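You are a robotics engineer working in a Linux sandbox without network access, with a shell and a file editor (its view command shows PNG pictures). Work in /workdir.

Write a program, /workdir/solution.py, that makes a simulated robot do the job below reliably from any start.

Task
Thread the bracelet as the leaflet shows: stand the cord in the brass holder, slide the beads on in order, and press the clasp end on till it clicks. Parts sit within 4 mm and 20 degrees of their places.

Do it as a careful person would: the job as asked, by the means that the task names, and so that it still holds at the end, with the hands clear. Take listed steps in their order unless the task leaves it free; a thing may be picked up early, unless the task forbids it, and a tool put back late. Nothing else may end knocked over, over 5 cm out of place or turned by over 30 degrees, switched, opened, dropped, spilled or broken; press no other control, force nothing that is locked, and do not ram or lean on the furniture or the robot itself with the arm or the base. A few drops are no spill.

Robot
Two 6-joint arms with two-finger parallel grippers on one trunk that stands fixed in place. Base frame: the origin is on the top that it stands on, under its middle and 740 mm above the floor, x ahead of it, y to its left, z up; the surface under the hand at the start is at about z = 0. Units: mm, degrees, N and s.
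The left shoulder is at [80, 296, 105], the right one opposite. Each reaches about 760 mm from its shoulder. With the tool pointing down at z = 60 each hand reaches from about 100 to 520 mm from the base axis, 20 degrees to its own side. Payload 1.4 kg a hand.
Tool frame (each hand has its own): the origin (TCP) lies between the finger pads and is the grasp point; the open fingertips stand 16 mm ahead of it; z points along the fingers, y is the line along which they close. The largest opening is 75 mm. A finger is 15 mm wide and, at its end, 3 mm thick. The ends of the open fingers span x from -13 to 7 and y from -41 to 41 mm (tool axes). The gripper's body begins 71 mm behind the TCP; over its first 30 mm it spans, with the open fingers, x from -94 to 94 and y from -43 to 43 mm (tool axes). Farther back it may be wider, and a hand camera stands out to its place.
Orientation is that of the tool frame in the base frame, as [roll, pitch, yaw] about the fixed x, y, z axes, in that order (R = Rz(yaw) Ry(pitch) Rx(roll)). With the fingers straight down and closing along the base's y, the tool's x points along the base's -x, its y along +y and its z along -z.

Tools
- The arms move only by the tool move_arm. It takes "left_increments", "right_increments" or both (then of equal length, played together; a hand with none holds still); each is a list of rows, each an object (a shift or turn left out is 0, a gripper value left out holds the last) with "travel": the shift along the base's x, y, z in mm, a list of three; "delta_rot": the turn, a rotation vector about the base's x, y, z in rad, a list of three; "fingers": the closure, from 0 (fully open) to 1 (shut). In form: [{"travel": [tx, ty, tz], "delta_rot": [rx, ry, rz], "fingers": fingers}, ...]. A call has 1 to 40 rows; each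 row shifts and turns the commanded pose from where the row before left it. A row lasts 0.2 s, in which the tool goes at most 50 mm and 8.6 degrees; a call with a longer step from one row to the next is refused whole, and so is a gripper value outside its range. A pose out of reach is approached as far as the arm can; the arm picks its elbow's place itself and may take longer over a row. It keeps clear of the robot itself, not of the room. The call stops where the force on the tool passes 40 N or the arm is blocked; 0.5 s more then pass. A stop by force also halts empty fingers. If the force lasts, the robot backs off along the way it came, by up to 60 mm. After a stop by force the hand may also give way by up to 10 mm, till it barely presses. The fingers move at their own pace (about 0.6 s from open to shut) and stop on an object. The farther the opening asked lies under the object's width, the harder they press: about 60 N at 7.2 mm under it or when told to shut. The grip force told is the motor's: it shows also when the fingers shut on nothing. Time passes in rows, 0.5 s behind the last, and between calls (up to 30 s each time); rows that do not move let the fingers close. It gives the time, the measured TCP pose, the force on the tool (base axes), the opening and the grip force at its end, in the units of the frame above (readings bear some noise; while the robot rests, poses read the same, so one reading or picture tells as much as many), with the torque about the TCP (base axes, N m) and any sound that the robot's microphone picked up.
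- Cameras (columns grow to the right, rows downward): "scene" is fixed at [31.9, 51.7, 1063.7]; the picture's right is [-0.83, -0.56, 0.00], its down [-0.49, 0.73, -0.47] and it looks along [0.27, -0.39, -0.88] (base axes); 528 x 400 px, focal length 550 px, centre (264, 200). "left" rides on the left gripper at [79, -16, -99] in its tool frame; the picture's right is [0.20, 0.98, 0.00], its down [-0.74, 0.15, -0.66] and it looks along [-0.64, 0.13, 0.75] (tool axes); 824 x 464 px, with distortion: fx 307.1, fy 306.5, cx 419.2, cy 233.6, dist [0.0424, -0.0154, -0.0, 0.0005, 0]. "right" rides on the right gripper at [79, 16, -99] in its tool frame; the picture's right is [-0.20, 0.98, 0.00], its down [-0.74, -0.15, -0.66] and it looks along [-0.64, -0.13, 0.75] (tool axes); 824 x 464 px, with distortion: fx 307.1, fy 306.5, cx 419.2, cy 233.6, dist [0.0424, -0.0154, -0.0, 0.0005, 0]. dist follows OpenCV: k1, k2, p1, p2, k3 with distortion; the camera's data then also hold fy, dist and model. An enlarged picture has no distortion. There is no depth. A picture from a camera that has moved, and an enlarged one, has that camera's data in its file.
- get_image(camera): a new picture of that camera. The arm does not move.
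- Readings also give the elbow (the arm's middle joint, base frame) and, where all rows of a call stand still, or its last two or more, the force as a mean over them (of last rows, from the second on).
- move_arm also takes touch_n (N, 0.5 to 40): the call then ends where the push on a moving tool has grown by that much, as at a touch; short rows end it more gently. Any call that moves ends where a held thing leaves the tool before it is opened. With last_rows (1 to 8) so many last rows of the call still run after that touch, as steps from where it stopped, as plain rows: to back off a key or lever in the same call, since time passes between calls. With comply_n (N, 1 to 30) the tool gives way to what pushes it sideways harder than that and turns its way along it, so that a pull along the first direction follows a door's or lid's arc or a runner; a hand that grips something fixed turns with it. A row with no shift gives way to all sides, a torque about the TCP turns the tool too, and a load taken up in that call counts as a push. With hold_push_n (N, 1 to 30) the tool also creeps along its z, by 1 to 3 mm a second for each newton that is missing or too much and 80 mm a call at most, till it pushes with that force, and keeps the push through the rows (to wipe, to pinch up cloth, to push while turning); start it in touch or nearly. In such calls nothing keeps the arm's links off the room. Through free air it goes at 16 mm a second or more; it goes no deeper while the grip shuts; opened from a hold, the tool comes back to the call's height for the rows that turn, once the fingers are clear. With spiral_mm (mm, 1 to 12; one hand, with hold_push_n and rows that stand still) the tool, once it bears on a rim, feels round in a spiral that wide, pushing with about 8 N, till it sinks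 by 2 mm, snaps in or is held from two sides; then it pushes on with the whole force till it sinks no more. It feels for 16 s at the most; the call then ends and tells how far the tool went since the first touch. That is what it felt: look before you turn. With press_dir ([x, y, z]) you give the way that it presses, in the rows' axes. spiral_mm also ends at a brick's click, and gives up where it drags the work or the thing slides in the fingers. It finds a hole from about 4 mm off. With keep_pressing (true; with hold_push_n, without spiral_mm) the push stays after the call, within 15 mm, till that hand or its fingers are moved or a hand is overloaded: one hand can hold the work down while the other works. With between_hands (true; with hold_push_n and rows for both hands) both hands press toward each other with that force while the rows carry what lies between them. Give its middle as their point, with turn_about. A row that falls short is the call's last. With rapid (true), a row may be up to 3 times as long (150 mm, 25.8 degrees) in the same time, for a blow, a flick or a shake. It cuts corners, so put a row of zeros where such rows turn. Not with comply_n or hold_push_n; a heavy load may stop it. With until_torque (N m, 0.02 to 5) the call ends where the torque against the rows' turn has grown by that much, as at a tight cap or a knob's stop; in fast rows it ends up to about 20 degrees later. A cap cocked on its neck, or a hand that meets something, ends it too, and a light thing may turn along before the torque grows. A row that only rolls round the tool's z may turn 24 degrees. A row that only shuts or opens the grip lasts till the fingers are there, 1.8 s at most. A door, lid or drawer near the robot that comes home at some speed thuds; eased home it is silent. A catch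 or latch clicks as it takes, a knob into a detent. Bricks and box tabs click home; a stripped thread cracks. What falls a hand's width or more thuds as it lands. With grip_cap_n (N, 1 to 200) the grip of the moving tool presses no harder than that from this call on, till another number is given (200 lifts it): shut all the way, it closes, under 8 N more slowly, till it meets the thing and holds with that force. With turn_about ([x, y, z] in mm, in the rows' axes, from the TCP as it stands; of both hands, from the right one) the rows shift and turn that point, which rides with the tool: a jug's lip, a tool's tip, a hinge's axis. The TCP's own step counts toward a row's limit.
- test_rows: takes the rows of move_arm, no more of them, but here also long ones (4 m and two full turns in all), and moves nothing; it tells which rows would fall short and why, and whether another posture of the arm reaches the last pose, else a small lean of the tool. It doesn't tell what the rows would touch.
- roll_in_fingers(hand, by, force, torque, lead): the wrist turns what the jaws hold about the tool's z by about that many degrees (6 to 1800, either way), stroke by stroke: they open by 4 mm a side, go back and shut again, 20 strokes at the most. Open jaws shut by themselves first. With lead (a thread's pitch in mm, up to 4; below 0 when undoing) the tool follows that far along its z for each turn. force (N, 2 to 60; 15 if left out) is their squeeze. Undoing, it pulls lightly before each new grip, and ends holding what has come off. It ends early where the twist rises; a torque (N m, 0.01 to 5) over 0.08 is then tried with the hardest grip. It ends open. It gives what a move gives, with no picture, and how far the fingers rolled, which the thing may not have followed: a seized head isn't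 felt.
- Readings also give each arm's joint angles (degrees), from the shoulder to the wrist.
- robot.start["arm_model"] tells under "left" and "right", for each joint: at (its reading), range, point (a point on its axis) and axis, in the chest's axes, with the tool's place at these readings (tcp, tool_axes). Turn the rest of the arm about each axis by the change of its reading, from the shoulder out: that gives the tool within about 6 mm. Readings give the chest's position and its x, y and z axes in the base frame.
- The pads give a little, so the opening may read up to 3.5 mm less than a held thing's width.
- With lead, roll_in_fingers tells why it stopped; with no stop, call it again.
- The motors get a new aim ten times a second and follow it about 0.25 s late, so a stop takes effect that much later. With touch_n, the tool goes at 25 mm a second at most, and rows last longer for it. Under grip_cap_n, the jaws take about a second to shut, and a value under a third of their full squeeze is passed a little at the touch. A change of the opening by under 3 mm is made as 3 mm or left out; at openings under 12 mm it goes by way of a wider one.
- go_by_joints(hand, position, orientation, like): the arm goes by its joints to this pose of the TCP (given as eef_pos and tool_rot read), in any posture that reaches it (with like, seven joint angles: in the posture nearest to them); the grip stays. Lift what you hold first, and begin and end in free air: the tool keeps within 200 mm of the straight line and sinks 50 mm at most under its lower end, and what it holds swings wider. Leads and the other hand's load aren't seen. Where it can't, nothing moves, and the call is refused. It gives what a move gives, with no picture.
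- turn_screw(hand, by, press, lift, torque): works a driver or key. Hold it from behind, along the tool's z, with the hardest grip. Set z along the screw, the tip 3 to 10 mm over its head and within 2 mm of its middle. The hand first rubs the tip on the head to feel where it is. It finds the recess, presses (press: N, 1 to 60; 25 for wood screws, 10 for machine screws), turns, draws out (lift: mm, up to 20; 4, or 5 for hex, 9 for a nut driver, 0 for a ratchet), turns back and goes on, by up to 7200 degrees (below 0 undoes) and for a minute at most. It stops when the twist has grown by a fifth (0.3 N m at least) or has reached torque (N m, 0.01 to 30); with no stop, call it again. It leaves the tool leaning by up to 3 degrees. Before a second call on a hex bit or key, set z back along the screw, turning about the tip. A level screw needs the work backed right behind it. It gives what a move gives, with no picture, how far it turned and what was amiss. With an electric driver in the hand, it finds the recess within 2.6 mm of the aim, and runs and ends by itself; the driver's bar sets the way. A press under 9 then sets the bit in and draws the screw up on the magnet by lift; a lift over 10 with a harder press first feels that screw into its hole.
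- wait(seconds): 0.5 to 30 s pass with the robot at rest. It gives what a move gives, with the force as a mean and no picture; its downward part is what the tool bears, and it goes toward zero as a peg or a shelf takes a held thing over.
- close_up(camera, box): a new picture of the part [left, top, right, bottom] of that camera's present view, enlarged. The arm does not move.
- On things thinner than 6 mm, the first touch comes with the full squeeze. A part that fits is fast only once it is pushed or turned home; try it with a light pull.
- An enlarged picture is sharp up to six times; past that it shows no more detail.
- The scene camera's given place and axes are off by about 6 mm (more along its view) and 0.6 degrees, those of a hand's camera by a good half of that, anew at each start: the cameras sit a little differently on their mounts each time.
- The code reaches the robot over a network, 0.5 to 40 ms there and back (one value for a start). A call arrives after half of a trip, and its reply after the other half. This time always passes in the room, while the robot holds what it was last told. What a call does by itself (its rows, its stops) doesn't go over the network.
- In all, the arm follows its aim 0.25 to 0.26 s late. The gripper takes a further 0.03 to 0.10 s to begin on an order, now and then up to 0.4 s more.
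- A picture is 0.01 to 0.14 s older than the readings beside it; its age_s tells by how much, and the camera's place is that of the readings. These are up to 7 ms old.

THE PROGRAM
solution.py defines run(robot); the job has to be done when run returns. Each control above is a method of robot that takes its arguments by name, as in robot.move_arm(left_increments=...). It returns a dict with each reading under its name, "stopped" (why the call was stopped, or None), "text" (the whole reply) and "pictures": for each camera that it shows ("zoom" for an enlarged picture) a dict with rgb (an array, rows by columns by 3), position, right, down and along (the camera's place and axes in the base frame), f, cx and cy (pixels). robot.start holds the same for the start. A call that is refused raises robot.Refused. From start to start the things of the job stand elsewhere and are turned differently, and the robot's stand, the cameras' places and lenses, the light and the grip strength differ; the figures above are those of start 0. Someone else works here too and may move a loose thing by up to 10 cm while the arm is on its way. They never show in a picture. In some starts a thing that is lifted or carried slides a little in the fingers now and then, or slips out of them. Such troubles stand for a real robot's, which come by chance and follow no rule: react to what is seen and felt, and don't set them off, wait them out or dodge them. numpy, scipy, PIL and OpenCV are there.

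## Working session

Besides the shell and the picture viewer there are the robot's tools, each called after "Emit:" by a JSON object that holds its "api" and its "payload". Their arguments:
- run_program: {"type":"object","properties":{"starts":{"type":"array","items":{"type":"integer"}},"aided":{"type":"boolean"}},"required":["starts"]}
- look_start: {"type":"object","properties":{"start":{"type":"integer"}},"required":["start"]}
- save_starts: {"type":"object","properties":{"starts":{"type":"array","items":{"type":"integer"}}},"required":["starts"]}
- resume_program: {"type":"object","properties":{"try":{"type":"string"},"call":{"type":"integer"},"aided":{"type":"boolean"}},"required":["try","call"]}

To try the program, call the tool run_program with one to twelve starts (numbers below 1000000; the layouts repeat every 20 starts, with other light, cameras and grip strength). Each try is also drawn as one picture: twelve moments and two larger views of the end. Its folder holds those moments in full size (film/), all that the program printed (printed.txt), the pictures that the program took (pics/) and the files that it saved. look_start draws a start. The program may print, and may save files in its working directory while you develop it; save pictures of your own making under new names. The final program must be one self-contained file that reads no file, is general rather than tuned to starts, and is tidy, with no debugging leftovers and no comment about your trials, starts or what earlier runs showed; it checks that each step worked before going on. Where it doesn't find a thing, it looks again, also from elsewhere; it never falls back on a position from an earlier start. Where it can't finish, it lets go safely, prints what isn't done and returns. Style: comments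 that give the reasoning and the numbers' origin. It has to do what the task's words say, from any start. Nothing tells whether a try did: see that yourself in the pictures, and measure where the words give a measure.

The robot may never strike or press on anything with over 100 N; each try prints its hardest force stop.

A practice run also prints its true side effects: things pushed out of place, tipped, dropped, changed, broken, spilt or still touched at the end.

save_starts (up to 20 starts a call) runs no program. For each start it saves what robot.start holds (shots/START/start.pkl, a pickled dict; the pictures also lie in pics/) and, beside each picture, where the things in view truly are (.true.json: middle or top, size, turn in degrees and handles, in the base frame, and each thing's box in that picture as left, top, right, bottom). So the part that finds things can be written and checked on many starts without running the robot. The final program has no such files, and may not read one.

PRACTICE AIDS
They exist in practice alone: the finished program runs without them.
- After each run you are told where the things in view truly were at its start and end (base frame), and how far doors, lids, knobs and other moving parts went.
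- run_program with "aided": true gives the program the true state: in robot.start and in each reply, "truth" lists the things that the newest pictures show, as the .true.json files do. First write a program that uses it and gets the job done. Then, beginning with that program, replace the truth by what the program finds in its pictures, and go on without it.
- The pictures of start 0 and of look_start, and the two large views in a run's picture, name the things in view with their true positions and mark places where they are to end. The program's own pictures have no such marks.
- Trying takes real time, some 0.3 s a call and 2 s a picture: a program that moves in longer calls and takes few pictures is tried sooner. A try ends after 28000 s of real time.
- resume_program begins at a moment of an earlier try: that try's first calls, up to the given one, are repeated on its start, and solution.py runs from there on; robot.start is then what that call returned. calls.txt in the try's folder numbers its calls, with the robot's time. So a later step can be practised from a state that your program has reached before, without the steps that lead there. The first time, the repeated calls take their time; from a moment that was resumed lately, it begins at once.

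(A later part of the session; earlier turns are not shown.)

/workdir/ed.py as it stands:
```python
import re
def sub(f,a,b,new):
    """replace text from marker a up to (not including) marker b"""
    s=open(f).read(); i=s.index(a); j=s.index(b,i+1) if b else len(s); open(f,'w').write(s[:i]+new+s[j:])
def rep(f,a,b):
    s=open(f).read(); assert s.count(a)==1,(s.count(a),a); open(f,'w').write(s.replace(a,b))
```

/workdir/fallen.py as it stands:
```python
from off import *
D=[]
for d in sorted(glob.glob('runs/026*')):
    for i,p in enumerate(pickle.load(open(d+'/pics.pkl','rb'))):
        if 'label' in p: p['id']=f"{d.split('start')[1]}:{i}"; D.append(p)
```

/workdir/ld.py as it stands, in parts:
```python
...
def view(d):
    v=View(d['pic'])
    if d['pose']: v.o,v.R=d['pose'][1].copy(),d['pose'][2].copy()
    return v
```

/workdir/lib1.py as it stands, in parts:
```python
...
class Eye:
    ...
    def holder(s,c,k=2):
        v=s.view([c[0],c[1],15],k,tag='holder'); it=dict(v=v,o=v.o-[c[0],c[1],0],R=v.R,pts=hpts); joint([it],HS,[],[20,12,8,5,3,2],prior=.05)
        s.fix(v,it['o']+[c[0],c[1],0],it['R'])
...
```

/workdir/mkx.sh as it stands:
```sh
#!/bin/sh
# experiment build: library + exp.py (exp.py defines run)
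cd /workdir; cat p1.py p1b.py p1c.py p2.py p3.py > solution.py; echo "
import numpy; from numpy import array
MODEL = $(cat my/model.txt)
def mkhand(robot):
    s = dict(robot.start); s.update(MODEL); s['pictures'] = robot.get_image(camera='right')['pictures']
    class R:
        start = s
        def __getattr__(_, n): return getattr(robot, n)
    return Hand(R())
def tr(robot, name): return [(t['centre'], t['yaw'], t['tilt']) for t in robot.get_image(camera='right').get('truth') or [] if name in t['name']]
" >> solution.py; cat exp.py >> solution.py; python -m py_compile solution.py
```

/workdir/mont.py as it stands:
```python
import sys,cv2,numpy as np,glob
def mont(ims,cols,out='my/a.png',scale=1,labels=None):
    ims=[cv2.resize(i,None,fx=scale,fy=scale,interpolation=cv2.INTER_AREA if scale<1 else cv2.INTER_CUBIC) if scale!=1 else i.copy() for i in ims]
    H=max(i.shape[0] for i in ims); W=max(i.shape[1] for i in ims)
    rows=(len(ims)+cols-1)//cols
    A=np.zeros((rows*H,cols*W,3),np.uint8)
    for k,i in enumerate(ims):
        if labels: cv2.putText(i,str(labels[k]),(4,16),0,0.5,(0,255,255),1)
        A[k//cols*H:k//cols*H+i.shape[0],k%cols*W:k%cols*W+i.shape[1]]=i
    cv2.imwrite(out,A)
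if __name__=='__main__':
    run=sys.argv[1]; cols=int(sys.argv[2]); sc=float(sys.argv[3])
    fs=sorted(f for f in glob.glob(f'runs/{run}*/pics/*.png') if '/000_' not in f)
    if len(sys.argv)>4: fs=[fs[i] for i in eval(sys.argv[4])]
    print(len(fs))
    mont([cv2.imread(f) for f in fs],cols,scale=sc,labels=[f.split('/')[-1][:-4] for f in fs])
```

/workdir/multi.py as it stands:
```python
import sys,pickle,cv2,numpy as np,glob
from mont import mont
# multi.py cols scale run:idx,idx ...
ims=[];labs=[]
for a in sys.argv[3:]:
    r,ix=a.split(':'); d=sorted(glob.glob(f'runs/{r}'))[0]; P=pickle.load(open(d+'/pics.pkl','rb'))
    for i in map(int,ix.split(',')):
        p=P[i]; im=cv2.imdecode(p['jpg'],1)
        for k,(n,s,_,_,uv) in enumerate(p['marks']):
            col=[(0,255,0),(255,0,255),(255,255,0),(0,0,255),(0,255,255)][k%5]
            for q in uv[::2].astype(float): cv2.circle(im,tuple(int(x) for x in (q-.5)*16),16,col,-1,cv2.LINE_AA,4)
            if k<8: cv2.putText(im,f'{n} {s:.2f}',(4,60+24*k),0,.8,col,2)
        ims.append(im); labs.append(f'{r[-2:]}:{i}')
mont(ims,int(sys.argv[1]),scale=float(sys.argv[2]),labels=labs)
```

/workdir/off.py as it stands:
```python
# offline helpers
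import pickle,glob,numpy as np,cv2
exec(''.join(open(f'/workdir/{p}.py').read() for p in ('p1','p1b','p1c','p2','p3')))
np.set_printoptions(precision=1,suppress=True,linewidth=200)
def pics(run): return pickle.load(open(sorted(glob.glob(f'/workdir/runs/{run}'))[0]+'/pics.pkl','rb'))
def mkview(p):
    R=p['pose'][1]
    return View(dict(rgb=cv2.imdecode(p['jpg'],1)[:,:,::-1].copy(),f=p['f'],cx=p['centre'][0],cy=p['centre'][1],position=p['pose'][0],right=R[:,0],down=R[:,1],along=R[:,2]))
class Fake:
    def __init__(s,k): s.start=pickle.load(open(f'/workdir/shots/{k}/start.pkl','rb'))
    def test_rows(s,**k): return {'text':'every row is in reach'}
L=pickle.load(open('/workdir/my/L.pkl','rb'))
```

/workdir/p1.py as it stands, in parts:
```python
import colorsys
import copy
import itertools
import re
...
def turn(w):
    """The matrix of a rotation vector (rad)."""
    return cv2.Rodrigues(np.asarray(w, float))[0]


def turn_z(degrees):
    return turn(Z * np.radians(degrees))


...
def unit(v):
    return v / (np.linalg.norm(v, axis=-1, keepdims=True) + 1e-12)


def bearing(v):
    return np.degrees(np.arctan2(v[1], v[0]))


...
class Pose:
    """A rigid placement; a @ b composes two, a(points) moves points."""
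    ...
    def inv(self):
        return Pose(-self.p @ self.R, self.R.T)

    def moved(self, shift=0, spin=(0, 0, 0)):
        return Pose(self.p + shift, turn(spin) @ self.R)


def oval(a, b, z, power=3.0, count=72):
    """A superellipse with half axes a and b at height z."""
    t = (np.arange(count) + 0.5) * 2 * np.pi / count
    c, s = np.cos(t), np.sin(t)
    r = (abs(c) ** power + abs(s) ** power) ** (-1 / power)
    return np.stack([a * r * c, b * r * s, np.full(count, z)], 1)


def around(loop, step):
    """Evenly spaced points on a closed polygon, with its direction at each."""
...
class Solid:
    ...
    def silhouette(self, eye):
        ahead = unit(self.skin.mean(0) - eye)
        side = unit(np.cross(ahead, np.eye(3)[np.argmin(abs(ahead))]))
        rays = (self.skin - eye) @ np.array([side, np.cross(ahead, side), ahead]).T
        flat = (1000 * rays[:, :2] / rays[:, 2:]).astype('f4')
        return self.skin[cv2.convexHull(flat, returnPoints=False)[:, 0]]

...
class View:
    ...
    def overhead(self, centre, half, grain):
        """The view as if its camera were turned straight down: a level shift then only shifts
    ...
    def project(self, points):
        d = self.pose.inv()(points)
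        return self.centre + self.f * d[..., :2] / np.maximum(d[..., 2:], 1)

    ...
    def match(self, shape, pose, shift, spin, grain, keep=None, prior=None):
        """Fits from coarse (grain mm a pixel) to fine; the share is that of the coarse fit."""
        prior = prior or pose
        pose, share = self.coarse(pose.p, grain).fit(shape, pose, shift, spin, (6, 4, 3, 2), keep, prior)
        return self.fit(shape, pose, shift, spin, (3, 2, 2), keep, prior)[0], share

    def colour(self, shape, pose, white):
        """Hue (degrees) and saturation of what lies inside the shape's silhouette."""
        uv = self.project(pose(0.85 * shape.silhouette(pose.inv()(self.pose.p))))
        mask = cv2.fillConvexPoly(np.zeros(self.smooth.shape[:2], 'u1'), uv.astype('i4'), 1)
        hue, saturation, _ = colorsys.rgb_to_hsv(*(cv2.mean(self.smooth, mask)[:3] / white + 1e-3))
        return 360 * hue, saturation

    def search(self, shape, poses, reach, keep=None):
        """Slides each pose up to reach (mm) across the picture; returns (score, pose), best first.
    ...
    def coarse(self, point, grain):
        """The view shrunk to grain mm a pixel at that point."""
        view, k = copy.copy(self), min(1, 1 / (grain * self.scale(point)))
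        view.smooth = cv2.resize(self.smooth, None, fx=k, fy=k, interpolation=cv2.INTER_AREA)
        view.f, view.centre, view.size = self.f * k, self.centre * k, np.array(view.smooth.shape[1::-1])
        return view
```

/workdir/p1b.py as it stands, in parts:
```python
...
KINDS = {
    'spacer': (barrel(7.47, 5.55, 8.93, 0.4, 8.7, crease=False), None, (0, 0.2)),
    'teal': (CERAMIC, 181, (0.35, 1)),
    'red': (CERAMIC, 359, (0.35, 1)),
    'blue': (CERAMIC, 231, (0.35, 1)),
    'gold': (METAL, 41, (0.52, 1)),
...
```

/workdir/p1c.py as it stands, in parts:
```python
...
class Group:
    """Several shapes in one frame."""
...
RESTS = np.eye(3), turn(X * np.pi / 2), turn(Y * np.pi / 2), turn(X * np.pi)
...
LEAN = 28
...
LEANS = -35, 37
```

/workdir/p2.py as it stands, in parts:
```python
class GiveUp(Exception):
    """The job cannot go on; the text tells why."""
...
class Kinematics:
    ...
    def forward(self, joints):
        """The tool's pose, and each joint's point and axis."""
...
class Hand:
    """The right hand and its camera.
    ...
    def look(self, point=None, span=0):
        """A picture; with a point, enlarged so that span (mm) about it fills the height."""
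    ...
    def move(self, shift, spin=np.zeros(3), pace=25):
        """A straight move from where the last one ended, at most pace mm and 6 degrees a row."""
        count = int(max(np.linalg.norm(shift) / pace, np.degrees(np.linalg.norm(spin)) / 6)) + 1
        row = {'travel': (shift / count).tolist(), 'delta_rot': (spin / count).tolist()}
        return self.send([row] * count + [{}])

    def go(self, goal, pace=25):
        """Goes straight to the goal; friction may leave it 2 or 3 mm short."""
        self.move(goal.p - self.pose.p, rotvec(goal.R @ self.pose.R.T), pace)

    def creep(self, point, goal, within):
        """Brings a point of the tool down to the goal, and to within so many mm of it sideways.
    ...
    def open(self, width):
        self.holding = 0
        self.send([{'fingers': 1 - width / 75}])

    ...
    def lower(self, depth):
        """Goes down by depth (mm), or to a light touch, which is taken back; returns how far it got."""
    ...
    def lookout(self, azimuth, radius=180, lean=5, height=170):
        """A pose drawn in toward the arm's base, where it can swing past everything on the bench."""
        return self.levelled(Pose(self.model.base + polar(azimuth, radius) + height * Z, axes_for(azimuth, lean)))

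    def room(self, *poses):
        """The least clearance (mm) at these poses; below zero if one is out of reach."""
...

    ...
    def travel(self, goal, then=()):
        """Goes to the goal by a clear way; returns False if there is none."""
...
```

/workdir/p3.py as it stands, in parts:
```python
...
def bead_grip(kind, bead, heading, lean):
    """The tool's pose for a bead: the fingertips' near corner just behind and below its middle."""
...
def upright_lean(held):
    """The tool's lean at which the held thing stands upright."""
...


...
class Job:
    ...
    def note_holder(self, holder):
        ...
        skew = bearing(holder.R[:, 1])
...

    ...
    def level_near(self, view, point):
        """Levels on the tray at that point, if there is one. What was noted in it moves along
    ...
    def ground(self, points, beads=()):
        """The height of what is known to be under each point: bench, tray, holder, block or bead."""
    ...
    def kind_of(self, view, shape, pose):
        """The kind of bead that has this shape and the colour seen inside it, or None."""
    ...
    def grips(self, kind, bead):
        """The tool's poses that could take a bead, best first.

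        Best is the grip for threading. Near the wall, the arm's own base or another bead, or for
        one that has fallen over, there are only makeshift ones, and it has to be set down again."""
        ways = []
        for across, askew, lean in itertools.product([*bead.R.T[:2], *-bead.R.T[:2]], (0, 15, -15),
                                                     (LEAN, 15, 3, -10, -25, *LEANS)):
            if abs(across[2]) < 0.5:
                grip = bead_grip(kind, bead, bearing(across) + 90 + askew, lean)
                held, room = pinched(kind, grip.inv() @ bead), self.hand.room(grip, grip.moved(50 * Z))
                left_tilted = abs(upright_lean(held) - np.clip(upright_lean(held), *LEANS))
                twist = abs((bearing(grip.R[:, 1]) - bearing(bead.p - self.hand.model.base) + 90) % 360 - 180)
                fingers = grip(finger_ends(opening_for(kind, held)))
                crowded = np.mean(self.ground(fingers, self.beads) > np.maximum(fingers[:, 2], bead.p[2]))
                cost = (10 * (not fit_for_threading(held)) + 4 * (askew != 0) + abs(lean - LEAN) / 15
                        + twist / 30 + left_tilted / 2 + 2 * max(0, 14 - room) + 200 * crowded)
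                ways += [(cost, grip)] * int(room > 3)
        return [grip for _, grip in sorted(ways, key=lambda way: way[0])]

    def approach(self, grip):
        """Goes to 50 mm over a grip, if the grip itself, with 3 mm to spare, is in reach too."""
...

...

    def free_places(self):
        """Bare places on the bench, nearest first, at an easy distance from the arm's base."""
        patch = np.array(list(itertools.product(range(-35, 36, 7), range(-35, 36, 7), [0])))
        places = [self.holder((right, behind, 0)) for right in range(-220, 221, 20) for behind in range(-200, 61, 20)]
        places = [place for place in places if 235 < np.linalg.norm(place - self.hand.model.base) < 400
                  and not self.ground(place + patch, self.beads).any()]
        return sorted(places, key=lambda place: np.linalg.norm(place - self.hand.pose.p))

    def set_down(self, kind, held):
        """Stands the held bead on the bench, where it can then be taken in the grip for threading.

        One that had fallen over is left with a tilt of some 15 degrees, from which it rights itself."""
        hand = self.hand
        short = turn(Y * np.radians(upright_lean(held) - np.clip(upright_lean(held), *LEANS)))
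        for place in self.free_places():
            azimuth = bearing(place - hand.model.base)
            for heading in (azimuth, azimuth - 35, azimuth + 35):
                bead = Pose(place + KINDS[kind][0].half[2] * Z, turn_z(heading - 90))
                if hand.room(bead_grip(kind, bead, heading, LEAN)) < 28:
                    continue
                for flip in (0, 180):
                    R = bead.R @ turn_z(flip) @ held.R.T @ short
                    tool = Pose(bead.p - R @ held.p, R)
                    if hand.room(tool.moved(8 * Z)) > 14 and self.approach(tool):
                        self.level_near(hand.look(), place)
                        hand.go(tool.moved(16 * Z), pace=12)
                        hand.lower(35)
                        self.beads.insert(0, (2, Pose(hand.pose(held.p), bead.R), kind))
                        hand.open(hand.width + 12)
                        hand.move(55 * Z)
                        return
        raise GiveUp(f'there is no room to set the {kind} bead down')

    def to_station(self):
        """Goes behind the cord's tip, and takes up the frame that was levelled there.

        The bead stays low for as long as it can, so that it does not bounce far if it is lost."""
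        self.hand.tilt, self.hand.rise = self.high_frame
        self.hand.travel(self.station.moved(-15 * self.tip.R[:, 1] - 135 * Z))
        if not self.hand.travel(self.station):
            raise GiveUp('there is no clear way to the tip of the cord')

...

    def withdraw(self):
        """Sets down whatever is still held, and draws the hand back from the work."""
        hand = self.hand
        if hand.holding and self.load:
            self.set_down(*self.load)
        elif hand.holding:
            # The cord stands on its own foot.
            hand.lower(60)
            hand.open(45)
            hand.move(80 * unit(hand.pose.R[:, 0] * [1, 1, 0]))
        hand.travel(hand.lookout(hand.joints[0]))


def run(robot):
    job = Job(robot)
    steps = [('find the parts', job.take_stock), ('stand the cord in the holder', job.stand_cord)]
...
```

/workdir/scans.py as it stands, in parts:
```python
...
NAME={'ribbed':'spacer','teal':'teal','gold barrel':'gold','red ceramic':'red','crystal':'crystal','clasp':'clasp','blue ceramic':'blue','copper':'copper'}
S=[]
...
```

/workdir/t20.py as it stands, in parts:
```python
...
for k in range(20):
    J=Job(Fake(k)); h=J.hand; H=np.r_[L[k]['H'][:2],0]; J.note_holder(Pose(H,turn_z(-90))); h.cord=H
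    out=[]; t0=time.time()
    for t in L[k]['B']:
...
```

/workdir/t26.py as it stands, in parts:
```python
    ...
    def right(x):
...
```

```bash
cd /workdir && cat > t32.py <<'E'
from scans import *
import fallen
class Bands:
    def __init__(self, a, b, heights):
        self.points, self.along = map(np.vstack, zip(*[around(oval(a, b, z), 0.7) for z in heights]))
    def outline(self, eye):
        seen = (unit(eye - self.points) * np.cross(self.along, Z)).sum(1) > 0.3
        return self.points[seen], self.along[seen]
for k,(s,_,_) in KINDS.items():
    hs=dict(spacer=(-2.2,0,2.2),clasp=(-5,),crystal=(-7.5,7.5)).get(k)
    s.marked=Group(s,Bands(*s.half[:2],hs)) if hs else s
def busy(view,shape,pose):
    v=view.coarse(pose.p,0.35); gx,gy=(cv2.Sobel(v.smooth,-1,*d,scale=1/8) for d in ((1,0),(0,1))); e=(gx*gx+gy*gy).sum(2); e=e/(e+100)
    def m(k): return cv2.fillConvexPoly(np.zeros(e.shape,'u1'),v.project(pose(k*shape.silhouette(pose.inv()(v.pose.p)))).astype('i4'),1)
    return cv2.mean(e,m(.7))[0],cv2.mean(e,m(1.7)-m(1.25))[0]
def cands(j,view,spot,reach):
    top,finds=view.overhead(spot+7*Z,reach+25,0.5),[]
    for shape in dict.fromkeys(shape for shape,_,_ in KINDS.values()):
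        has_top=shape is KINDS['clasp'][0]
        for ri,rest in enumerate(RESTS[:3+has_top]):
            middle,lying=spot+abs(rest[2])@shape.half*Z,abs(rest[2,2])<0.5
            poses=[Pose(middle,turn_z(yaw)@rest) for yaw in range(0,360 if has_top and lying else 180,15)]
            for s0,pose in top.search(shape.marked,poses,reach)[:1]:
                kind=s0>0.3 and j.kind_of(view,shape,pose)
                if kind:
                    pose,share=view.match(shape,pose,5,(1.5,1.5,10),0.3)
                    sc=lambda sh,g:max([0]+[s for s,_ in view.coarse(pose.p,g).search(sh,[pose],0)])
                    finds.append(dict(kind=kind,rest=ri,p=pose.p,R=pose.R,s0=s0,share=share,s35=sc(shape,.35),m35=sc(shape.marked,.35),m55=sc(shape.marked,.55),s80=sc(shape,.8),dz=pose.p[2]-middle[2],busy=busy(view,shape,pose),col=view.colour(shape,pose,j.white)))
    return finds
def one(p):
    j=Job(Fake(3)); j.white=p['white']; v=mkview(p)
    spots=p.get('spots') or [(np.array([*p['label'][1][:2],0 if p['label'][1][2]<KINDS[p['label'][0]][0].half.max()+.9 else 3]),22)]
    return dict(id=p['id'],B=p['B'],label=p.get('label'),F=[f for s,r in spots for f in cands(j,v,s,r)])
for p in fallen.D:
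    p['id']='026_'+p['id']; p['B']=[(k,np.array(t[1]),t[2],t[3]) for t in p.get('truth',[]) for n,k in NAME.items() if n in t[0] and t[1][2]<30]
if __name__=='__main__':
    T=[p for i,p in enumerate(S) if not p['id'].startswith('024') or i%3==0]+fallen.D
    t=time.time()
    with mp.Pool(2) as pool: R=pool.map(one,T,1)
    pickle.dump(R,open('my/t32.pkl','wb')); print(len(R),sum(len(r['F']) for r in R),time.time()-t)
E
python t32.py
```

```text
Still running in the background as job /tmp/bash_jobs.1000/b1a77df1de9e (pid 7648).
```

```bash
cd /workdir && f(){ sed 's/^ *//; s/  */ /g; s/\[ /[/g; s/ \]/]/g' runs/027_start$1/trace.txt | sed -n "$2p" | cut -c1-175; }; f 34 232,262; echo; f 29 462,492
```

```text
bare_down_to() = 43.67
stack 34
is_on(spacer) = True
thread(teal)
pick(teal)
find(teal)
= <[326.2 -444.5 9.5] y120 t0.0>
.213 t217.8 n18 [27. -236.6 -145.5] -> [321.6, -444.5, 70.9] F [-0.3, 0.3, 0.9] w 49.8 
travel(<[322.9 -446.5 71.9] y-150 t28.0>,(<[320.3 -445. 20.9] y-150 t28.0>)) = True
.214 t219.5 n1 [0. 0. 0.] -> [321.2, -443.9, 68.8] F [0.54, -0.32, 0.28] w 28.9 
~frame [-0.6 -3. 0.1] 9.4
level_on(v34,TRAY,<[313.5 -395.6 -0.] y-48 t0.0>,45) = <[333. -394.2 -0.] y-47 t0.0>
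see_again(teal,<[346.5 -442.9 9.5] y121 t0.0>,25) = <[326.3 -449.9 20.2] y121 t0.0>
.217 t221.4 n4 [2.1 -7.9 -32.] -> [325.8, -451.4, 43.8] F [0.6, 1.2, 0.9] w 28.9 
go(<[323. -451.9 46.6] y-149 t28.0>) = None
see_again(teal,<[326.3 -449.9 20.2] y121 t0.0>,8) = <[325.2 -451.2 19.7] y120 t0.0>
.242 t244.0 n2 [3. -3. 0.] -> [313.5, -442.5, 20.7] F [0.5, -0.9, 0.9] w 28.9 stopped in row 2 (right hand): the arm was blocked; the commanded pose is now the measured one
creep [-3.8 -1.1 -21.7] -> [9. -11.1 2.1] in 24 BLOCKED
.243 t245.1 n3 [0. 0. 34.9] -> [313.2, -441.6, 52.2] F [-0.5, -0.6, 0.1] w 28.9 
.245 t252.2 n32 [14.4 -6.9 19.9] -> [328.9, -452.1, 75.3] F [-2.3, 0.4, -1.4] w 28.9 
travel(<[327.9 -448.4 82.1] y45 t28.0>,(<[325.3 -447. 31.1] y45 t28.0>)) = True
.246 t253.0 n1 [0. 0. 0.] -> [329.4, -451.5, 75.3] F [-1.27, 0.47, -0.46] w 28.9 
# teal ceramic bead [319.0, -448.0, 11.0] -66.0 0
# red ceramic bead [268.0, -386.0, 11.0] -54.0 0
# teal ceramic bead [331.0, -391.0, 11.0] -70.0 0
# silver clasp end [304.0, -357.0, 12.0] -51.0 0
# blue ceramic bead [296.0, -420.0, 11.0] -58.0 0
# ceramic bead tray [313.0, -406.0, 7.0] -51.0 0
~frame [-2. -4.2 0.1] 11.3
level_on(v37,TRAY,<[333. -394.2 -0.] y-47 t0.0>,45) = <[297.3 -404.7 -0.] y-48 t0.0>
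see_again(teal,<[289. -461.7 19.7] y120 t0.0>,25) = <[317.9 -433.7 24.1] y117 t0.0>

travel(<[225.2 -341.9 72.1] y-174 t37.0>,(<[222.3 -341.1 21.1] y-174 t37.0>)) = False
? short: row 12 (row 12: the arm would meet the robot's body; short by 46.0 mm and 0.0 deg
travel(<[230.8 -341.1 72.4] y171 t15.0>,(<[227.9 -340.4 21.4] y171 t15.0>)) = False
.366 t342.3 n37 [33.6 -236.4 -146.5] -> [231.2, -340.9, 69.3] F [0.0, 0.6, 0.7] w 49.9 
travel(<[233.4 -341.5 71.4] y171 t3.0>,(<[230.5 -340.8 20.4] y171 t3.0>)) = True
.367 t344.2 n1 [0. 0. 0.] -> [230.7, -341.0, 68.9] F [0.1, -0.21, 0.48] w 29.0 
~frame [0.4 5.2 -0.1] 5.5
level_on(v46,TRAY,<[230.9 -291.2 -0.] y-117 t0.0>,45) = <[226.3 -287.4 -0.] y-118 t0.0>
see_again(red,<[226.4 -337.5 10.1] y80 t0.0>,25) = <[226.6 -336.5 16.2] y79 t0.0>
.370 t345.9 n4 [-2.4 4.3 -32.8] -> [228.8, -339.1, 42.5] F [1.1, -1.5, 1.9] w 29.0 
go(<[228.3 -336.8 41.5] y169 t3.0>) = None
see_again(red,<[226.6 -336.5 16.2] y79 t0.0>,8) = <[229.3 -338.2 13.8] y80 t0.0>
creep [2.8 0.5 -22.5] -> [0.9 -1.5 -19.9] in 6 BLOCKED
.378 t352.2 n2 [0. 0. 20.] -> [230.9, -336.4, 60.2] F [-0.8, 0.0, -0.6] w 29.0 
? short: row 2, 3, 4, 5, 6 (row 2: the arm would meet the robot's body; short by 3.0 mm an
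? short: row 7, 8, 9 (row 7: the arm would meet the robot's body; short by 7.0 mm and 1.0 
? short: row 7, 8, 9 (row 7: the arm would meet the robot's body; short by 7.0 mm and 1.0 
? short: row 8, 9, 10 (row 8: the arm would meet the robot's body; short by 25.0 mm and 5.
? short: row 8, 9, 10, 11 (row 8: the arm would meet the robot's body; short by 11.0 mm an
? short: row 8, 9, 10, 11 (row 8: the arm would meet the robot's body; short by 11.0 mm an
? short: row 9, 10, 11 (row 9: the arm would meet the robot's body; short by 20.0 mm and 4
? short: row 2, 3, 4, 5, 6 (row 2: the arm would meet the robot's body; short by 3.0 mm an
? short: row 7, 8, 9 (row 7: the arm would meet the robot's body; short by 7.0 mm and 1.0 
? short: row 7, 8, 9 (row 7: the arm would meet the robot's body; short by 7.0 mm and 1.0 
? short: row 8, 9, 10 (row 8: the arm would meet the robot's body; short by 25.0 mm and 5.
? short: row 8, 9, 10, 11 (row 8: the arm would meet the robot's body; short by 11.0 mm an
? short: row 8, 9, 10, 11 (row 8: the arm would meet the robot's body; short by 11.0 mm an
? short: row 9, 10, 11 (row 9: the arm would meet the robot's body; short by 20.0 mm and 4
travel(<[225.5 -337.5 76.3] y170 t28.0>,(<[222.6 -336.9 25.3] y170 t28.0>)) = False
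? short: row 2, 3, 4, 5, 6, 7, 8 (row 2: the arm would meet the robot's body; short by 4.0
? short: row 7, 8, 9, 10 (row 7: the arm would meet the robot's body; short by 6.0 mm and 
```

```bash
cd /workdir && sed -n '219,243p' runs/027_start34/calls.txt | cut -c1-200 | awk 'NR%3==1'; ls runs/027_start34 runs/027_start34/film | head -30; python multi.py 2 0.7 '027_start34:34,35,36,37'
```

```text
219 222.7 s move_arm
222 225.5 s move_arm
225 228.2 s move_arm
228 231.0 s move_arm
231 233.8 s move_arm
234 236.6 s move_arm
237 239.4 s move_arm
240 242.1 s move_arm
243 245.1 s move_arm
runs/027_start34:
calls.txt
film
film.png
pics
pics.pkl
printed.txt
solution.py
trace.txt

runs/027_start34/film:
00_0s.png
01_47s.png
02_81s.png
03_116s.png
04_161s.png
05_223s.png
06_285s.png
07_396s.png
08_544s.png
09_671s.png
10_789s.png
11_915s.png
```

View /workdir/my/a.png

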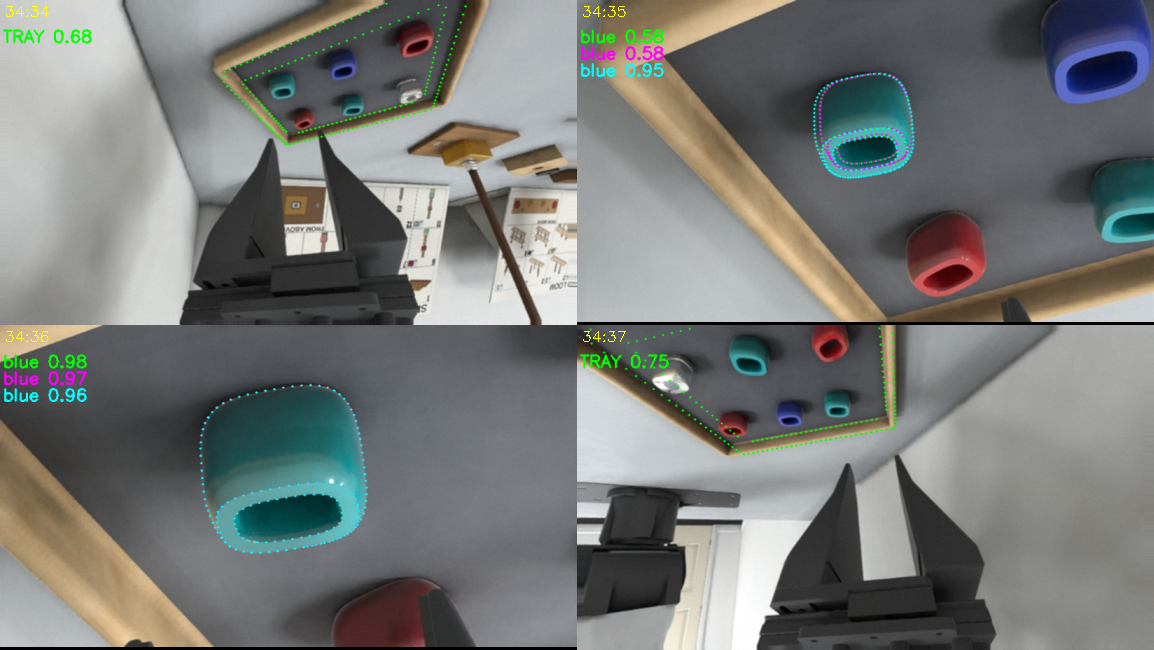

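```bash
cd /workdir && cp exp.py my/exp_drop.py && cat > exp.py <<'E'
def run(robot):
    np.set_printoptions(precision=1, suppress=True)
    h = mkhand(robot); goal = h.pose.p + [-3.8, -1.1, -21.7]; mv = h.move
    print(robot.test_rows(right_increments=[{'travel': [-3.8, -1.1, -21.7]}])['text'][:200])
    class R:
        def __getattr__(s, n): return getattr(robot, n)
        def move_arm(s, **k):
            r = robot.move_arm(**k); print(np.array(k['right_increments'][0]['travel']), goal - r['right_eef_pos'], r['right_contact_force'], r['right_joint angles'][:2], r['right_joint angles'][3:], r['stopped'] or ''); return r
    h.robot = R(); h.creep(np.zeros(3), goal, 1)
    robot.get_image(camera='scene'); robot.get_image(camera='right')
E
./mkx.sh
```

```text
(no output)
```

Emit:
{"api": "resume_program", "payload": {"try": "027_start34", "call": 218}}

```text
start 34: the program ran to its end; ended at 238 s after 22 calls; force stops 0; side effects: thread tray right is still touched; picture: runs/028_start34/film.png
truly, at the start (base frame, mm): teal ceramic bead middle [323.0, -455.0, 11.0], turned -62.0 degrees; red ceramic bead middle [359.0, -426.0, 11.0], turned -33.0 degrees; crystal barrel middle [223.0, -112.0, 14.0], turned -54.0 degrees; red ceramic bead middle [268.0, -387.0, 11.0], turned -54.0 degrees; teal ceramic bead middle [331.0, -392.0, 11.0], turned -70.0 degrees; brown bracelet cord middle [394.0, -19.0, 104.0], turned -108.0 degrees; spring comb middle [367.0, 175.0, 60.0], turned -90.0 degrees; oak spacer tube middle [425.0, 175.0, 60.0], turned -90.0 degrees; plain loom side middle [432.0, 380.0, 6.0], turned -90.0 degrees; bolted loom side middle [317.0, 380.0, 61.0], turned -90.0 degrees; warp roller middle [309.0, 175.0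, 72.0], turned -90.0 degrees; oak parts rack middle [367.0, 175.0, 18.0], turned -90.0 degrees; ceramic bead tray middle [314.0, -406.0, 7.0], turned -51.0 degrees; blue ceramic bead middle [296.0, -421.0, 11.0], turned -58.0 degrees; red roller knob middle [367.0, 102.0, 10.0], turned -90.0 degrees; black ratchet disc middle [432.0, 102.0, 5.0], turned -90.0 degrees
truly, at the end (base frame, mm): teal ceramic bead middle [323.0, -454.0, 11.0], turned -63.0 degrees; red ceramic bead middle [359.0, -426.0, 11.0], turned -33.0 degrees; crystal barrel middle [223.0, -112.0, 14.0], turned -54.0 degrees; red ceramic bead middle [268.0, -387.0, 11.0], turned -54.0 degrees; teal ceramic bead middle [331.0, -392.0, 11.0], turned -70.0 degrees; silver ribbed spacer middle [376.0, -200.0, 38.0], turned -89.0 degrees; brown bracelet cord middle [377.0, -200.0, 112.0], turned -89.0 degrees; silver clasp end middle [304.0, -358.0, 12.0], turned -51.0 degrees; blue ceramic bead middle [296.0, -421.0, 11.0], turned -58.0 degrees; ceramic bead tray middle [313.0, -406.0, 7.0], turned -51.0 degrees; spring comb middle [367.0, 175.0, 60.0], turned -90.0 degrees; oak spacer tube middle [425.0, 175.0, 60.0], turned -90.0 degrees; plain loom side middle [432.0, 380.0, 6.0], turned -90.0 degrees; bolted loom side middle [317.0, 380.0, 61.0], turned -90.0 degrees; warp roller middle [309.0, 175.0, 72.0], turned -90.0 degrees; oak parts rack middle [367.0, 175.0, 18.0], turned -90.0 degrees
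every row is in reach
[-1.9 -0.6 -4. ] [ -4.8  -0.2 -18.2] [0.1, 1.4, 1.0] [-35.7, 5.2] [118.5, 45.8, 65.9, -64.1] 
[-2.3 -0.1 -0.3] [ -5.5   0.5 -17.5] [0.6, 1.2, 1.1] [-35.7, 5.2] [118.7, 45.4, 65.9, -64.7] 
[-2.5  0.2 -0.3] [ -4.8   0.3 -16.5] [1.8, 1.1, 1.9] [-35.8, 5.1] [119.1, 45.2, 65.7, -65.0] 
[-2.3  0.1 -0.3] [ -1.5  -0.7 -13.6] [0.7, 1.0, 1.0] [-36.0, 5.0] [119.8, 45.1, 65.8, -65.2] 
[-1.1 -0.5 -4. ] [ -3.    0.6 -12.3] [2.1, 1.1, 0.6] [-36.0, 4.9] [120.3, 44.0, 65.8, -65.5] 
[-1.7  0.3 -0.3] [ -1.3  -0.3 -10.6] [0.5, 3.2, 0.0] [-36.2, 4.8] [120.8, 43.8, 65.6, -65.8] 
[-1.  -0.2 -3.5] [-0.3 -0.1 -8.6] [1.2, 1.3, 0.5] [-36.3, 4.8] [121.3, 43.3, 65.6, -65.9] 
[-0.2 -0.1 -2.9] [-1.1  0.5 -7.7] [1.7, 0.8, 1.7] [-36.3, 4.8] [121.6, 42.7, 65.5, -66.1] 
[-0.9  0.4 -2.6] [ 0.3  0.8 -4.6] [0.2, 1.7, 1.3] [-36.5, 4.8] [122.3, 42.0, 65.6, -66.1] 
[ 0.2  0.6 -1.5] [ 2.4 -0.4 -1.3] [1.7, 1.5, 1.2] [-36.5, 5.1] [122.8, 41.7, 65.6, -66.1] 
[ 1.5 -0.2 -0.3] [ 2.4 -0.4 -1.3] [1.4, 2.8, 1.1] [-36.5, 5.1] [122.8, 41.8, 65.6, -66.1] 
[ 1.5 -0.2 -0.3] [ 2.5 -0.4 -0.8] [-0.5, 2.9, 1.3] [-36.5, 5.2] [122.8, 41.8, 65.6, -66.0] 
[ 1.5 -0.2 -0.3] [ 2.5 -0.5 -0.8] [-0.7, 2.9, 1.1] [-36.5, 5.2] [122.7, 41.8, 65.6, -66.0] 
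[ 1.5 -0.3 -0.3] [ 2.7 -1.3  1.2] [-1.5, 3.0, 0.7] [-36.4, 5.7] [122.6, 41.9, 65.7, -66.0] 
[ 1.5 -0.7 -0. ] [ 3.  -1.5  2.3] [-1.4, 1.9, 0.8] [-36.3, 6.0] [122.6, 41.9, 65.7, -65.8] 
[ 1.6 -0.8 -0. ] [ 2.8 -2.   3. ] [-1.3, 3.5, 0.4] [-36.3, 6.3] [122.4, 42.1, 65.7, -65.7] 
[ 1.5 -1.1 -0. ] [ 3.8 -3.3  2.5] [-2.2, 3.3, 0.7] [-36.2, 6.5] [122.0, 42.9, 65.7, -65.7] 
[ 1.8 -1.6 -0. ] [ 4.9 -5.5  2.6] [-1.2, 0.0, 1.3] [-36.0, 6.7] [121.7, 43.9, 65.7, -65.7] stopped in row 2 (right hand): the arm was blocked; the commanded pose is now the measured one
```

```bash
cd /workdir && ls runs/028_start34/pics; python - <<'E'
import cv2,glob,numpy as np
a=cv2.imread(sorted(glob.glob('/workdir/runs/028_start34/pics/*scene.png'))[-1]); b=cv2.imread(sorted(glob.glob('/workdir/runs/028_start34/pics/*right.png'))[-1])
a=cv2.resize(a[0:200,200:460],None,fx=2.32,fy=2.32,interpolation=cv2.INTER_CUBIC)
cv2.imwrite('/workdir/my/a.png',np.hstack([a[:464],b]))
E
cat /tmp/bash_jobs.1000/b1a77df1de9e/stdout
```

```text
248_zoom.json
248_zoom.png
249_right.json
249_right.png
271_scene.json
271_scene.png
272_right.json
272_right.png
```

View /workdir/my/a.png

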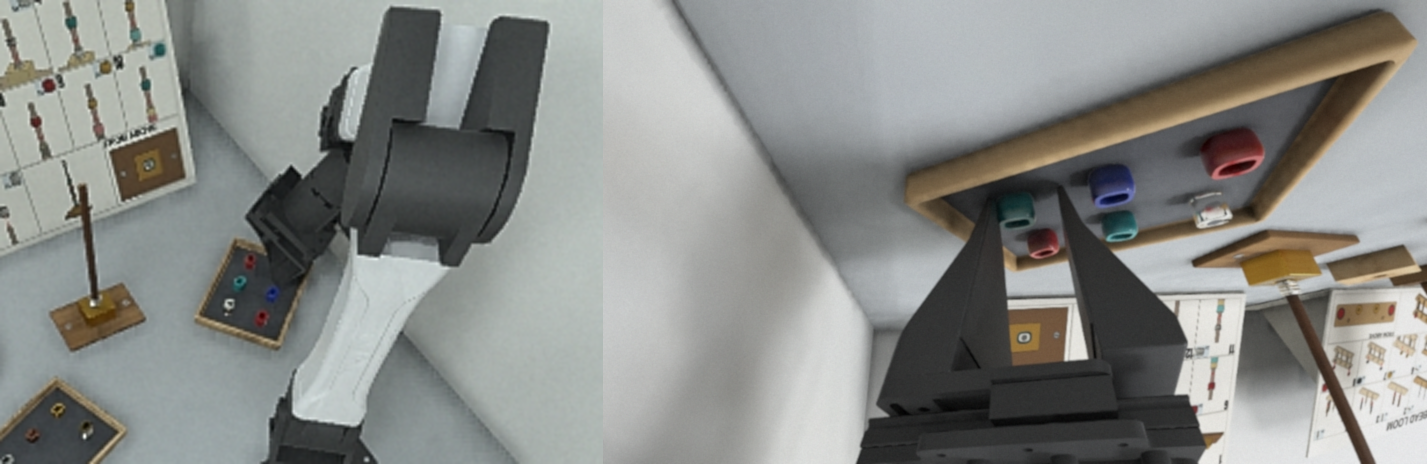

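```bash
cd /workdir && grep -E 'level_on.*HOLDER' runs/027_start*/trace.txt | sed 's/  */ /g; s/runs.027_//; s/.trace.txt//; s/level_on.*= //' | awk -F: '{a[$1]=a[$1] $2} END{for(k in a) print k,a[k]}' | sed 's/ t0.0//g; s/ -*0\.\]/]/g' | cut -c1-200; cat > t33.py <<'E'
from off import *
h=Hand(Fake(14)); j=np.array([-36.5,5.1,122.8,41.7,65.6,-66.1])
read,points,axes=h.model.forward(j); outward=axes[4]*np.sign(axes[4]@(points[4]-points[5]))
print(read.p); print(np.array([points[2],(points[2]+points[3])/2,points[3],points[4]+22*outward,points[5]]))
c=read([c for box in h.BOXES for c in itertools.product(*box.T)]); print(c[c[:,1].argsort()[:3]])
E
python t33.py; cat /tmp/bash_jobs.1000/b1a77df1de9e/stdout
```

```text
start34  <[ 375.8 -203.4 -0. ] y-87> <[ 375.9 -205.1 0. ] y-87> <[ 375.9 -204.7 -0. ] y-87> <[ 375.6 -204.3 0. ] y-87> <[ 375.6 -204.1 -0. ] y-87> <[ 376. -204.2 -0. ] y-87> <[ 375.7 -204.3 0. ] y-87>
start44  <[ 379.1 -102.9 -0. ] y-89> <[ 383.3 -102.4 0. ] y-90> <[ 381. -103.2 -0. ] y-90> <[ 385.5 -103.1 0. ] y-90> <[ 382.8 -103. 0. ] y-90> <[ 379.5 -104.9 -0. ] y-90>
start26  <[271.7 -90.6 -0. ] y-86> <[272.3 -92.3 0. ] y-87> <[271.8 -92. 0. ] y-86> <[268.9 -88.2 -0. ] y-86>
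start55  <[ 378.1 -202.3 -0. ] y-89> <[ 377.2 -201.8 0. ] y-89> <[ 377.1 -201.7 -0. ] y-89> <[ 378.2 -201.4 -0. ] y-89>
start29  <[ 278.5 -104.6 0. ] y-90> <[ 275.8 -104.7 -0. ] y-90> <[ 275.2 -104.2 -0. ] y-90> <[ 276.2 -106.4 -0. ] y-90>
start59  <[ 329.3 -155.8 -0. ] y-91> <[ 328.3 -154. 0. ] y-91> <[ 327.9 -153.8 0. ] y-91> <[ 329.6 -156.4 -0. ] y-91>
start40  <[ 379.3 -402.1 0. ] y-93> <[ 377.4 -397.8 -0. ] y-93> <[ 377.2 -397.8 -0. ] y-93> <[ 377.4 -402.1 -0. ] y-93>
start41  <[ 378.7 -204.2 -0. ] y-93> <[ 378.2 -200.8 0. ] y-94> <[ 377.9 -199.5 -0. ] y-94> <[ 377.1 -204.5 -0. ] y-93>
[ 320.1 -452.7   23.4]
[[  95.  -326.   367.9]
 [ 187.5 -394.4  316.3]
 [ 280.  -462.9  264.7]
 [ 339.3 -506.9  203.1]
 [ 304.1 -462.6  160.4]]
[[ 194.5 -530.7   89.6]
 [ 208.4 -522.1   56.5]
 [ 293.6 -519.8  117.5]]
```

```bash
cd /workdir && python - <<'E'
from ed import *
rep('p3.py',"2 * max(0, 14 - room)","2 * max(0, 22 - room)")
rep('t20.py',"h.cord=H\n","h.cord=H; J.block=Pose([900,0,0])\n")
rep('t20.py',"room<16","room<22")
E
python t20.py; cat /tmp/bash_jobs.1000/b1a77df1de9e/stdout
```

```text
2 | 4s | teal[329, -470] room26 h-19 l37 a15 | red[375, -465] room31 h-65 l37 a0
4 | 8s | teal[196, -262] room26 h-57 l28 a15 | gold[295, 111] room35 h-13 l28 a15
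6 | 5s | red[269, -207] room21 h-9 l37 a0
10 | 4s | red[307, -449] room28 h-5 l28 a15
14 | 4s | teal[323, -455] room29 h-62 l28 a0
15 | 5s | teal[403, -473] room31 h-80 l37 a0 | red[446, -456] room26 h-51 l28 a0
16 | 6s | red[367, -333] room18 h17 l37 a15
19 | 6s | teal[250, -408] room28 h-66 l28 a0 | red[288, -382] room54 h-112 l28 a15
```

```bash
cd /workdir && cat > t34.py <<'E'
from off import *
import time
print(L[6].keys())
for k in range(20):
    J=Job(Fake(k)); h=J.hand; H=np.r_[L[k]['H'][:2],0]; J.note_holder(Pose(H,turn_z(-90))); h.cord=H
    if k==0: print({a:(b if a!='B' else '') for a,b in L[k].items()})
E
python t34.py | cut -c1-600; cat /tmp/bash_jobs.1000/b1a77df1de9e/stdout; ps aux | grep t32 | head -4
```

```text
dict_keys(['H', 'T', 'B', 'cord'])
{'H': array([ 377., -400.,    0.]), 'T': [{'name': 'silver ribbed spacer', 'centre': [305.0, -212.0, 9.0], 'size': [15.0, 11.0, 9.0], 'yaw': -95.0, 'tilt': 0, 'foot_top_z': [4.0, 13.0]}, {'name': 'teal ceramic bead', 'centre': [164.0, -486.0, 11.0], 'size': [18.0, 14.0, 13.0], 'yaw': -133.0, 'tilt': 0, 'foot_top_z': [4.0, 17.0]}, {'name': 'gold barrel bead', 'centre': [260.0, -200.0, 10.0], 'size': [16.0, 12.0, 11.0], 'yaw': -124.0, 'tilt': 0, 'foot_top_z': [4.0, 15.0]}, {'name': 'red ceramic bead', 'centre': [203.0, -510.0, 11.0], 'size': [18.0, 14.0, 13.0], 'yaw': -104.0, 'tilt': 0, 'foot_to
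agent     7852  0.0  0.0   4320  2640 ?        S    07:56   0:00 grep t32
```

```bash
cd /workdir && cat >> off.py <<'E'
KNAME={'silver ribbed spacer':'spacer','teal ceramic bead':'teal','gold barrel bead':'gold','red ceramic bead':'red','crystal barrel':'crystal','silver clasp end':'clasp'}
def mkjob(k):
    J=Job(Fake(k)); h=J.hand; H=np.r_[L[k]['H'][:2],0]; J.note_holder(Pose(H,turn_z(-90))); h.cord=H
    c=L[k]['cord']; c=c['centre'] if isinstance(c,dict) else c; J.block=Pose([c[0],c[1],0],turn_z(-90))
    B=[np.array(t['centre'])*[1,1,0] for t in L[k]['B']]
    if len(B)==10: J.trays=[Pose((B[a]+B[b]+B[c]+B[d])/4,turn_z(bearing(B[a]+B[b]-B[c]-B[d]))) for a,b,c,d in ((0,2,4,6),(1,3,5,9))]
    J.beads=[(2,Pose(t['centre'],turn_z(t['yaw'])),KNAME[t['name']]) for t in L[k]['B']]
    return J
E
cat > t34.py <<'E'
from off import *
import time
for k in range(20):
    J=mkjob(k); h=J.hand; P=J.free_places(); ok={}
    good=[(p,a) for p in P for a in (0,-35,35) if h.room(bead_grip('red',Pose(p+6.5*Z),bearing(p-h.model.base)+a,LEAN))>=28]
    n90=sum(any(h.room(bead_grip('red',Pose(p+14.5*Z),bearing(p-h.model.base)+a+s,15))>14 for s in (90,-90)) for p,a in good[::3])*3
    print(k,len(J.trays),len(P),len(good),n90,end=' | ')
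E
python t34.py
```

```text
0 2 42 113 105 | 1 0 91 243 222 | 2 2 17 34 21 | 3 2 19 39 27 | 4 2 70 194 189 | 5 2 57 149 126 | 6 2 7 7 0 | 7 2 33 92 84 | 8 2 37 88 69 | 9 2 22 53 54 | 10 2 66 188 162 | 11 2 48 135 126 | 12 2 32 94 93 | 13 2 49 131 117 | 14 2 31 83 75 | 15 2 36 93 87 | 16 2 33 86 87 | 17 2 52 149 138 | 18 2 39 109 105 | 19 2 23 57 54 | 
```

```bash
cd /workdir && python - <<'E'
from ed import *
sub('p3.py','    def free_places','    def to_station','''    def free_places(self):
        """Bare places on the bench, nearest first, at an easy distance from the arm's base."""
        patch = np.array(list(itertools.product(range(-30, 31, 6), range(-30, 31, 6), [0])))
        places = [self.holder((right, behind, 0)) for right in range(-220, 301, 20) for behind in range(-200, 81, 20)]
        places = [place for place in places if 235 < np.linalg.norm(place - self.hand.model.base) < 440
                  and not self.ground(place + patch, self.beads).any()]
        return sorted(places, key=lambda place: np.linalg.norm(place - self.hand.pose.p))

    def set_down(self, kind, held):
        """Stands the held bead on the bench, where it can then be taken in the grip for threading.

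        One that had fallen over is left with a tilt of some 17 degrees, from which it rights itself."""
        hand = self.hand
        short = turn(Y * np.radians(upright_lean(held) - np.clip(upright_lean(held), *LEANS)))
        for twist, place, side in itertools.product((0, 35, 60), self.free_places(), (1, -1)):
            heading = bearing(place - hand.model.base) + side * twist
            bead = Pose(place + KINDS[kind][0].half[2] * Z, turn_z(heading - 90))
            if hand.room(bead_grip(kind, bead, heading, LEAN)) < 28:
                continue
            for flip in (0, 180):
                R = bead.R @ turn_z(flip) @ held.R.T @ short
                tool = Pose(bead.p - R @ held.p, R)
                if hand.room(tool.moved(8 * Z)) > 18 and self.approach(tool):
                    self.level_near(hand.look(), place)
                    hand.go(tool.moved(16 * Z), pace=12)
                    hand.lower(35)
                    self.beads.insert(0, (2, Pose(hand.pose(held.p), bead.R), kind))
                    hand.open(hand.width + 12)
                    hand.move(55 * Z)
                    return
        raise GiveUp(f'there is no room to set the {kind} bead down')

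''')
E
cat > t34.py <<'E'
from off import *
import time
for k in range(20):
    J=mkjob(k); h=J.hand; P=J.free_places()[::2]; ok={}
    good=[(p,a) for p in P for a in (0,-35,35,-60,60) if h.room(bead_grip('red',Pose(p+6.5*Z),bearing(p-h.model.base)+a,LEAN))>=28]
    n=[sum(any(h.room(bead_grip('red',Pose(p+12*Z),bearing(p-h.model.base)+a+s,l))>18 for s in ss) for p,a in good[::3])*3 for ss,l in (((90,-90),15),((90,-90),-35),((90,-90),37),((0,180),-35))]
    print(k,len(P),len(good),n,end=' | ')
E
python t34.py;  cat /tmp/bash_jobs.1000/b1a77df1de9e/stdout
```

```text
0 52 171 [138, 57, 138, 45] | 1 86 240 [225, 102, 207, 60] | 2 33 74 [63, 36, 57, 24] | 3 30 52 [45, 21, 45, 12] | 4 64 194 [183, 102, 171, 57] | 5 69 176 [159, 63, 141, 57] | 6 21 39 [30, 12, 27, 9] | 7 52 108 [108, 33, 90, 12] | 8 43 103 [96, 45, 81, 48] | 9 31 81 [75, 42, 60, 36] | 10 56 191 [183, 75, 165, 45] | 11 60 143 [132, 54, 108, 39] | 12 42 94 [81, 33, 63, 18] | 13 62 148 [138, 66, 123, 30] | 14 46 90 [72, 30, 66, 15] | 15 44 154 [138, 87, 132, 39] | 16 24 88 [87, 63, 87, 42] | 17 60 172 [168, 66, 156, 45] | 18 58 130 [114, 42, 93, 30] | 19 33 81 [75, 24, 66, 9] | 
```

```bash
cd /workdir && python - <<'E'
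from ed import *
rep('p3.py','''        for twist, place, side in itertools.product((0, 35, 60), self.free_places(), (1, -1)):
            heading = bearing(place - hand.model.base) + side * twist
''','''        for place, twist in itertools.product(self.free_places(), (0, -35, 35, -60, 60)):
            heading = bearing(place - hand.model.base) + twist
''')
sub('p3.py','    def withdraw','def run(','''    def withdraw(self):
        """Sets down whatever is still held, and draws the hand back from the work."""
        hand = self.hand
        if hand.holding and self.load:
            with contextlib.suppress(GiveUp):
                self.set_down(*self.load)
        if hand.holding:
            # The cord, which stands on its own foot, or a bead that has no better place.
            hand.lower(hand.pose.p[2])
            hand.open(hand.width + 20)
            hand.move(55 * Z if self.load else 80 * unit(hand.pose.R[:, 0] * [1, 1, 0]))
        hand.travel(hand.lookout(hand.joints[0]))


''')
rep('p1.py','import colorsys\n','import colorsys\nimport contextlib\n')
E
```

```text
(no output)
```

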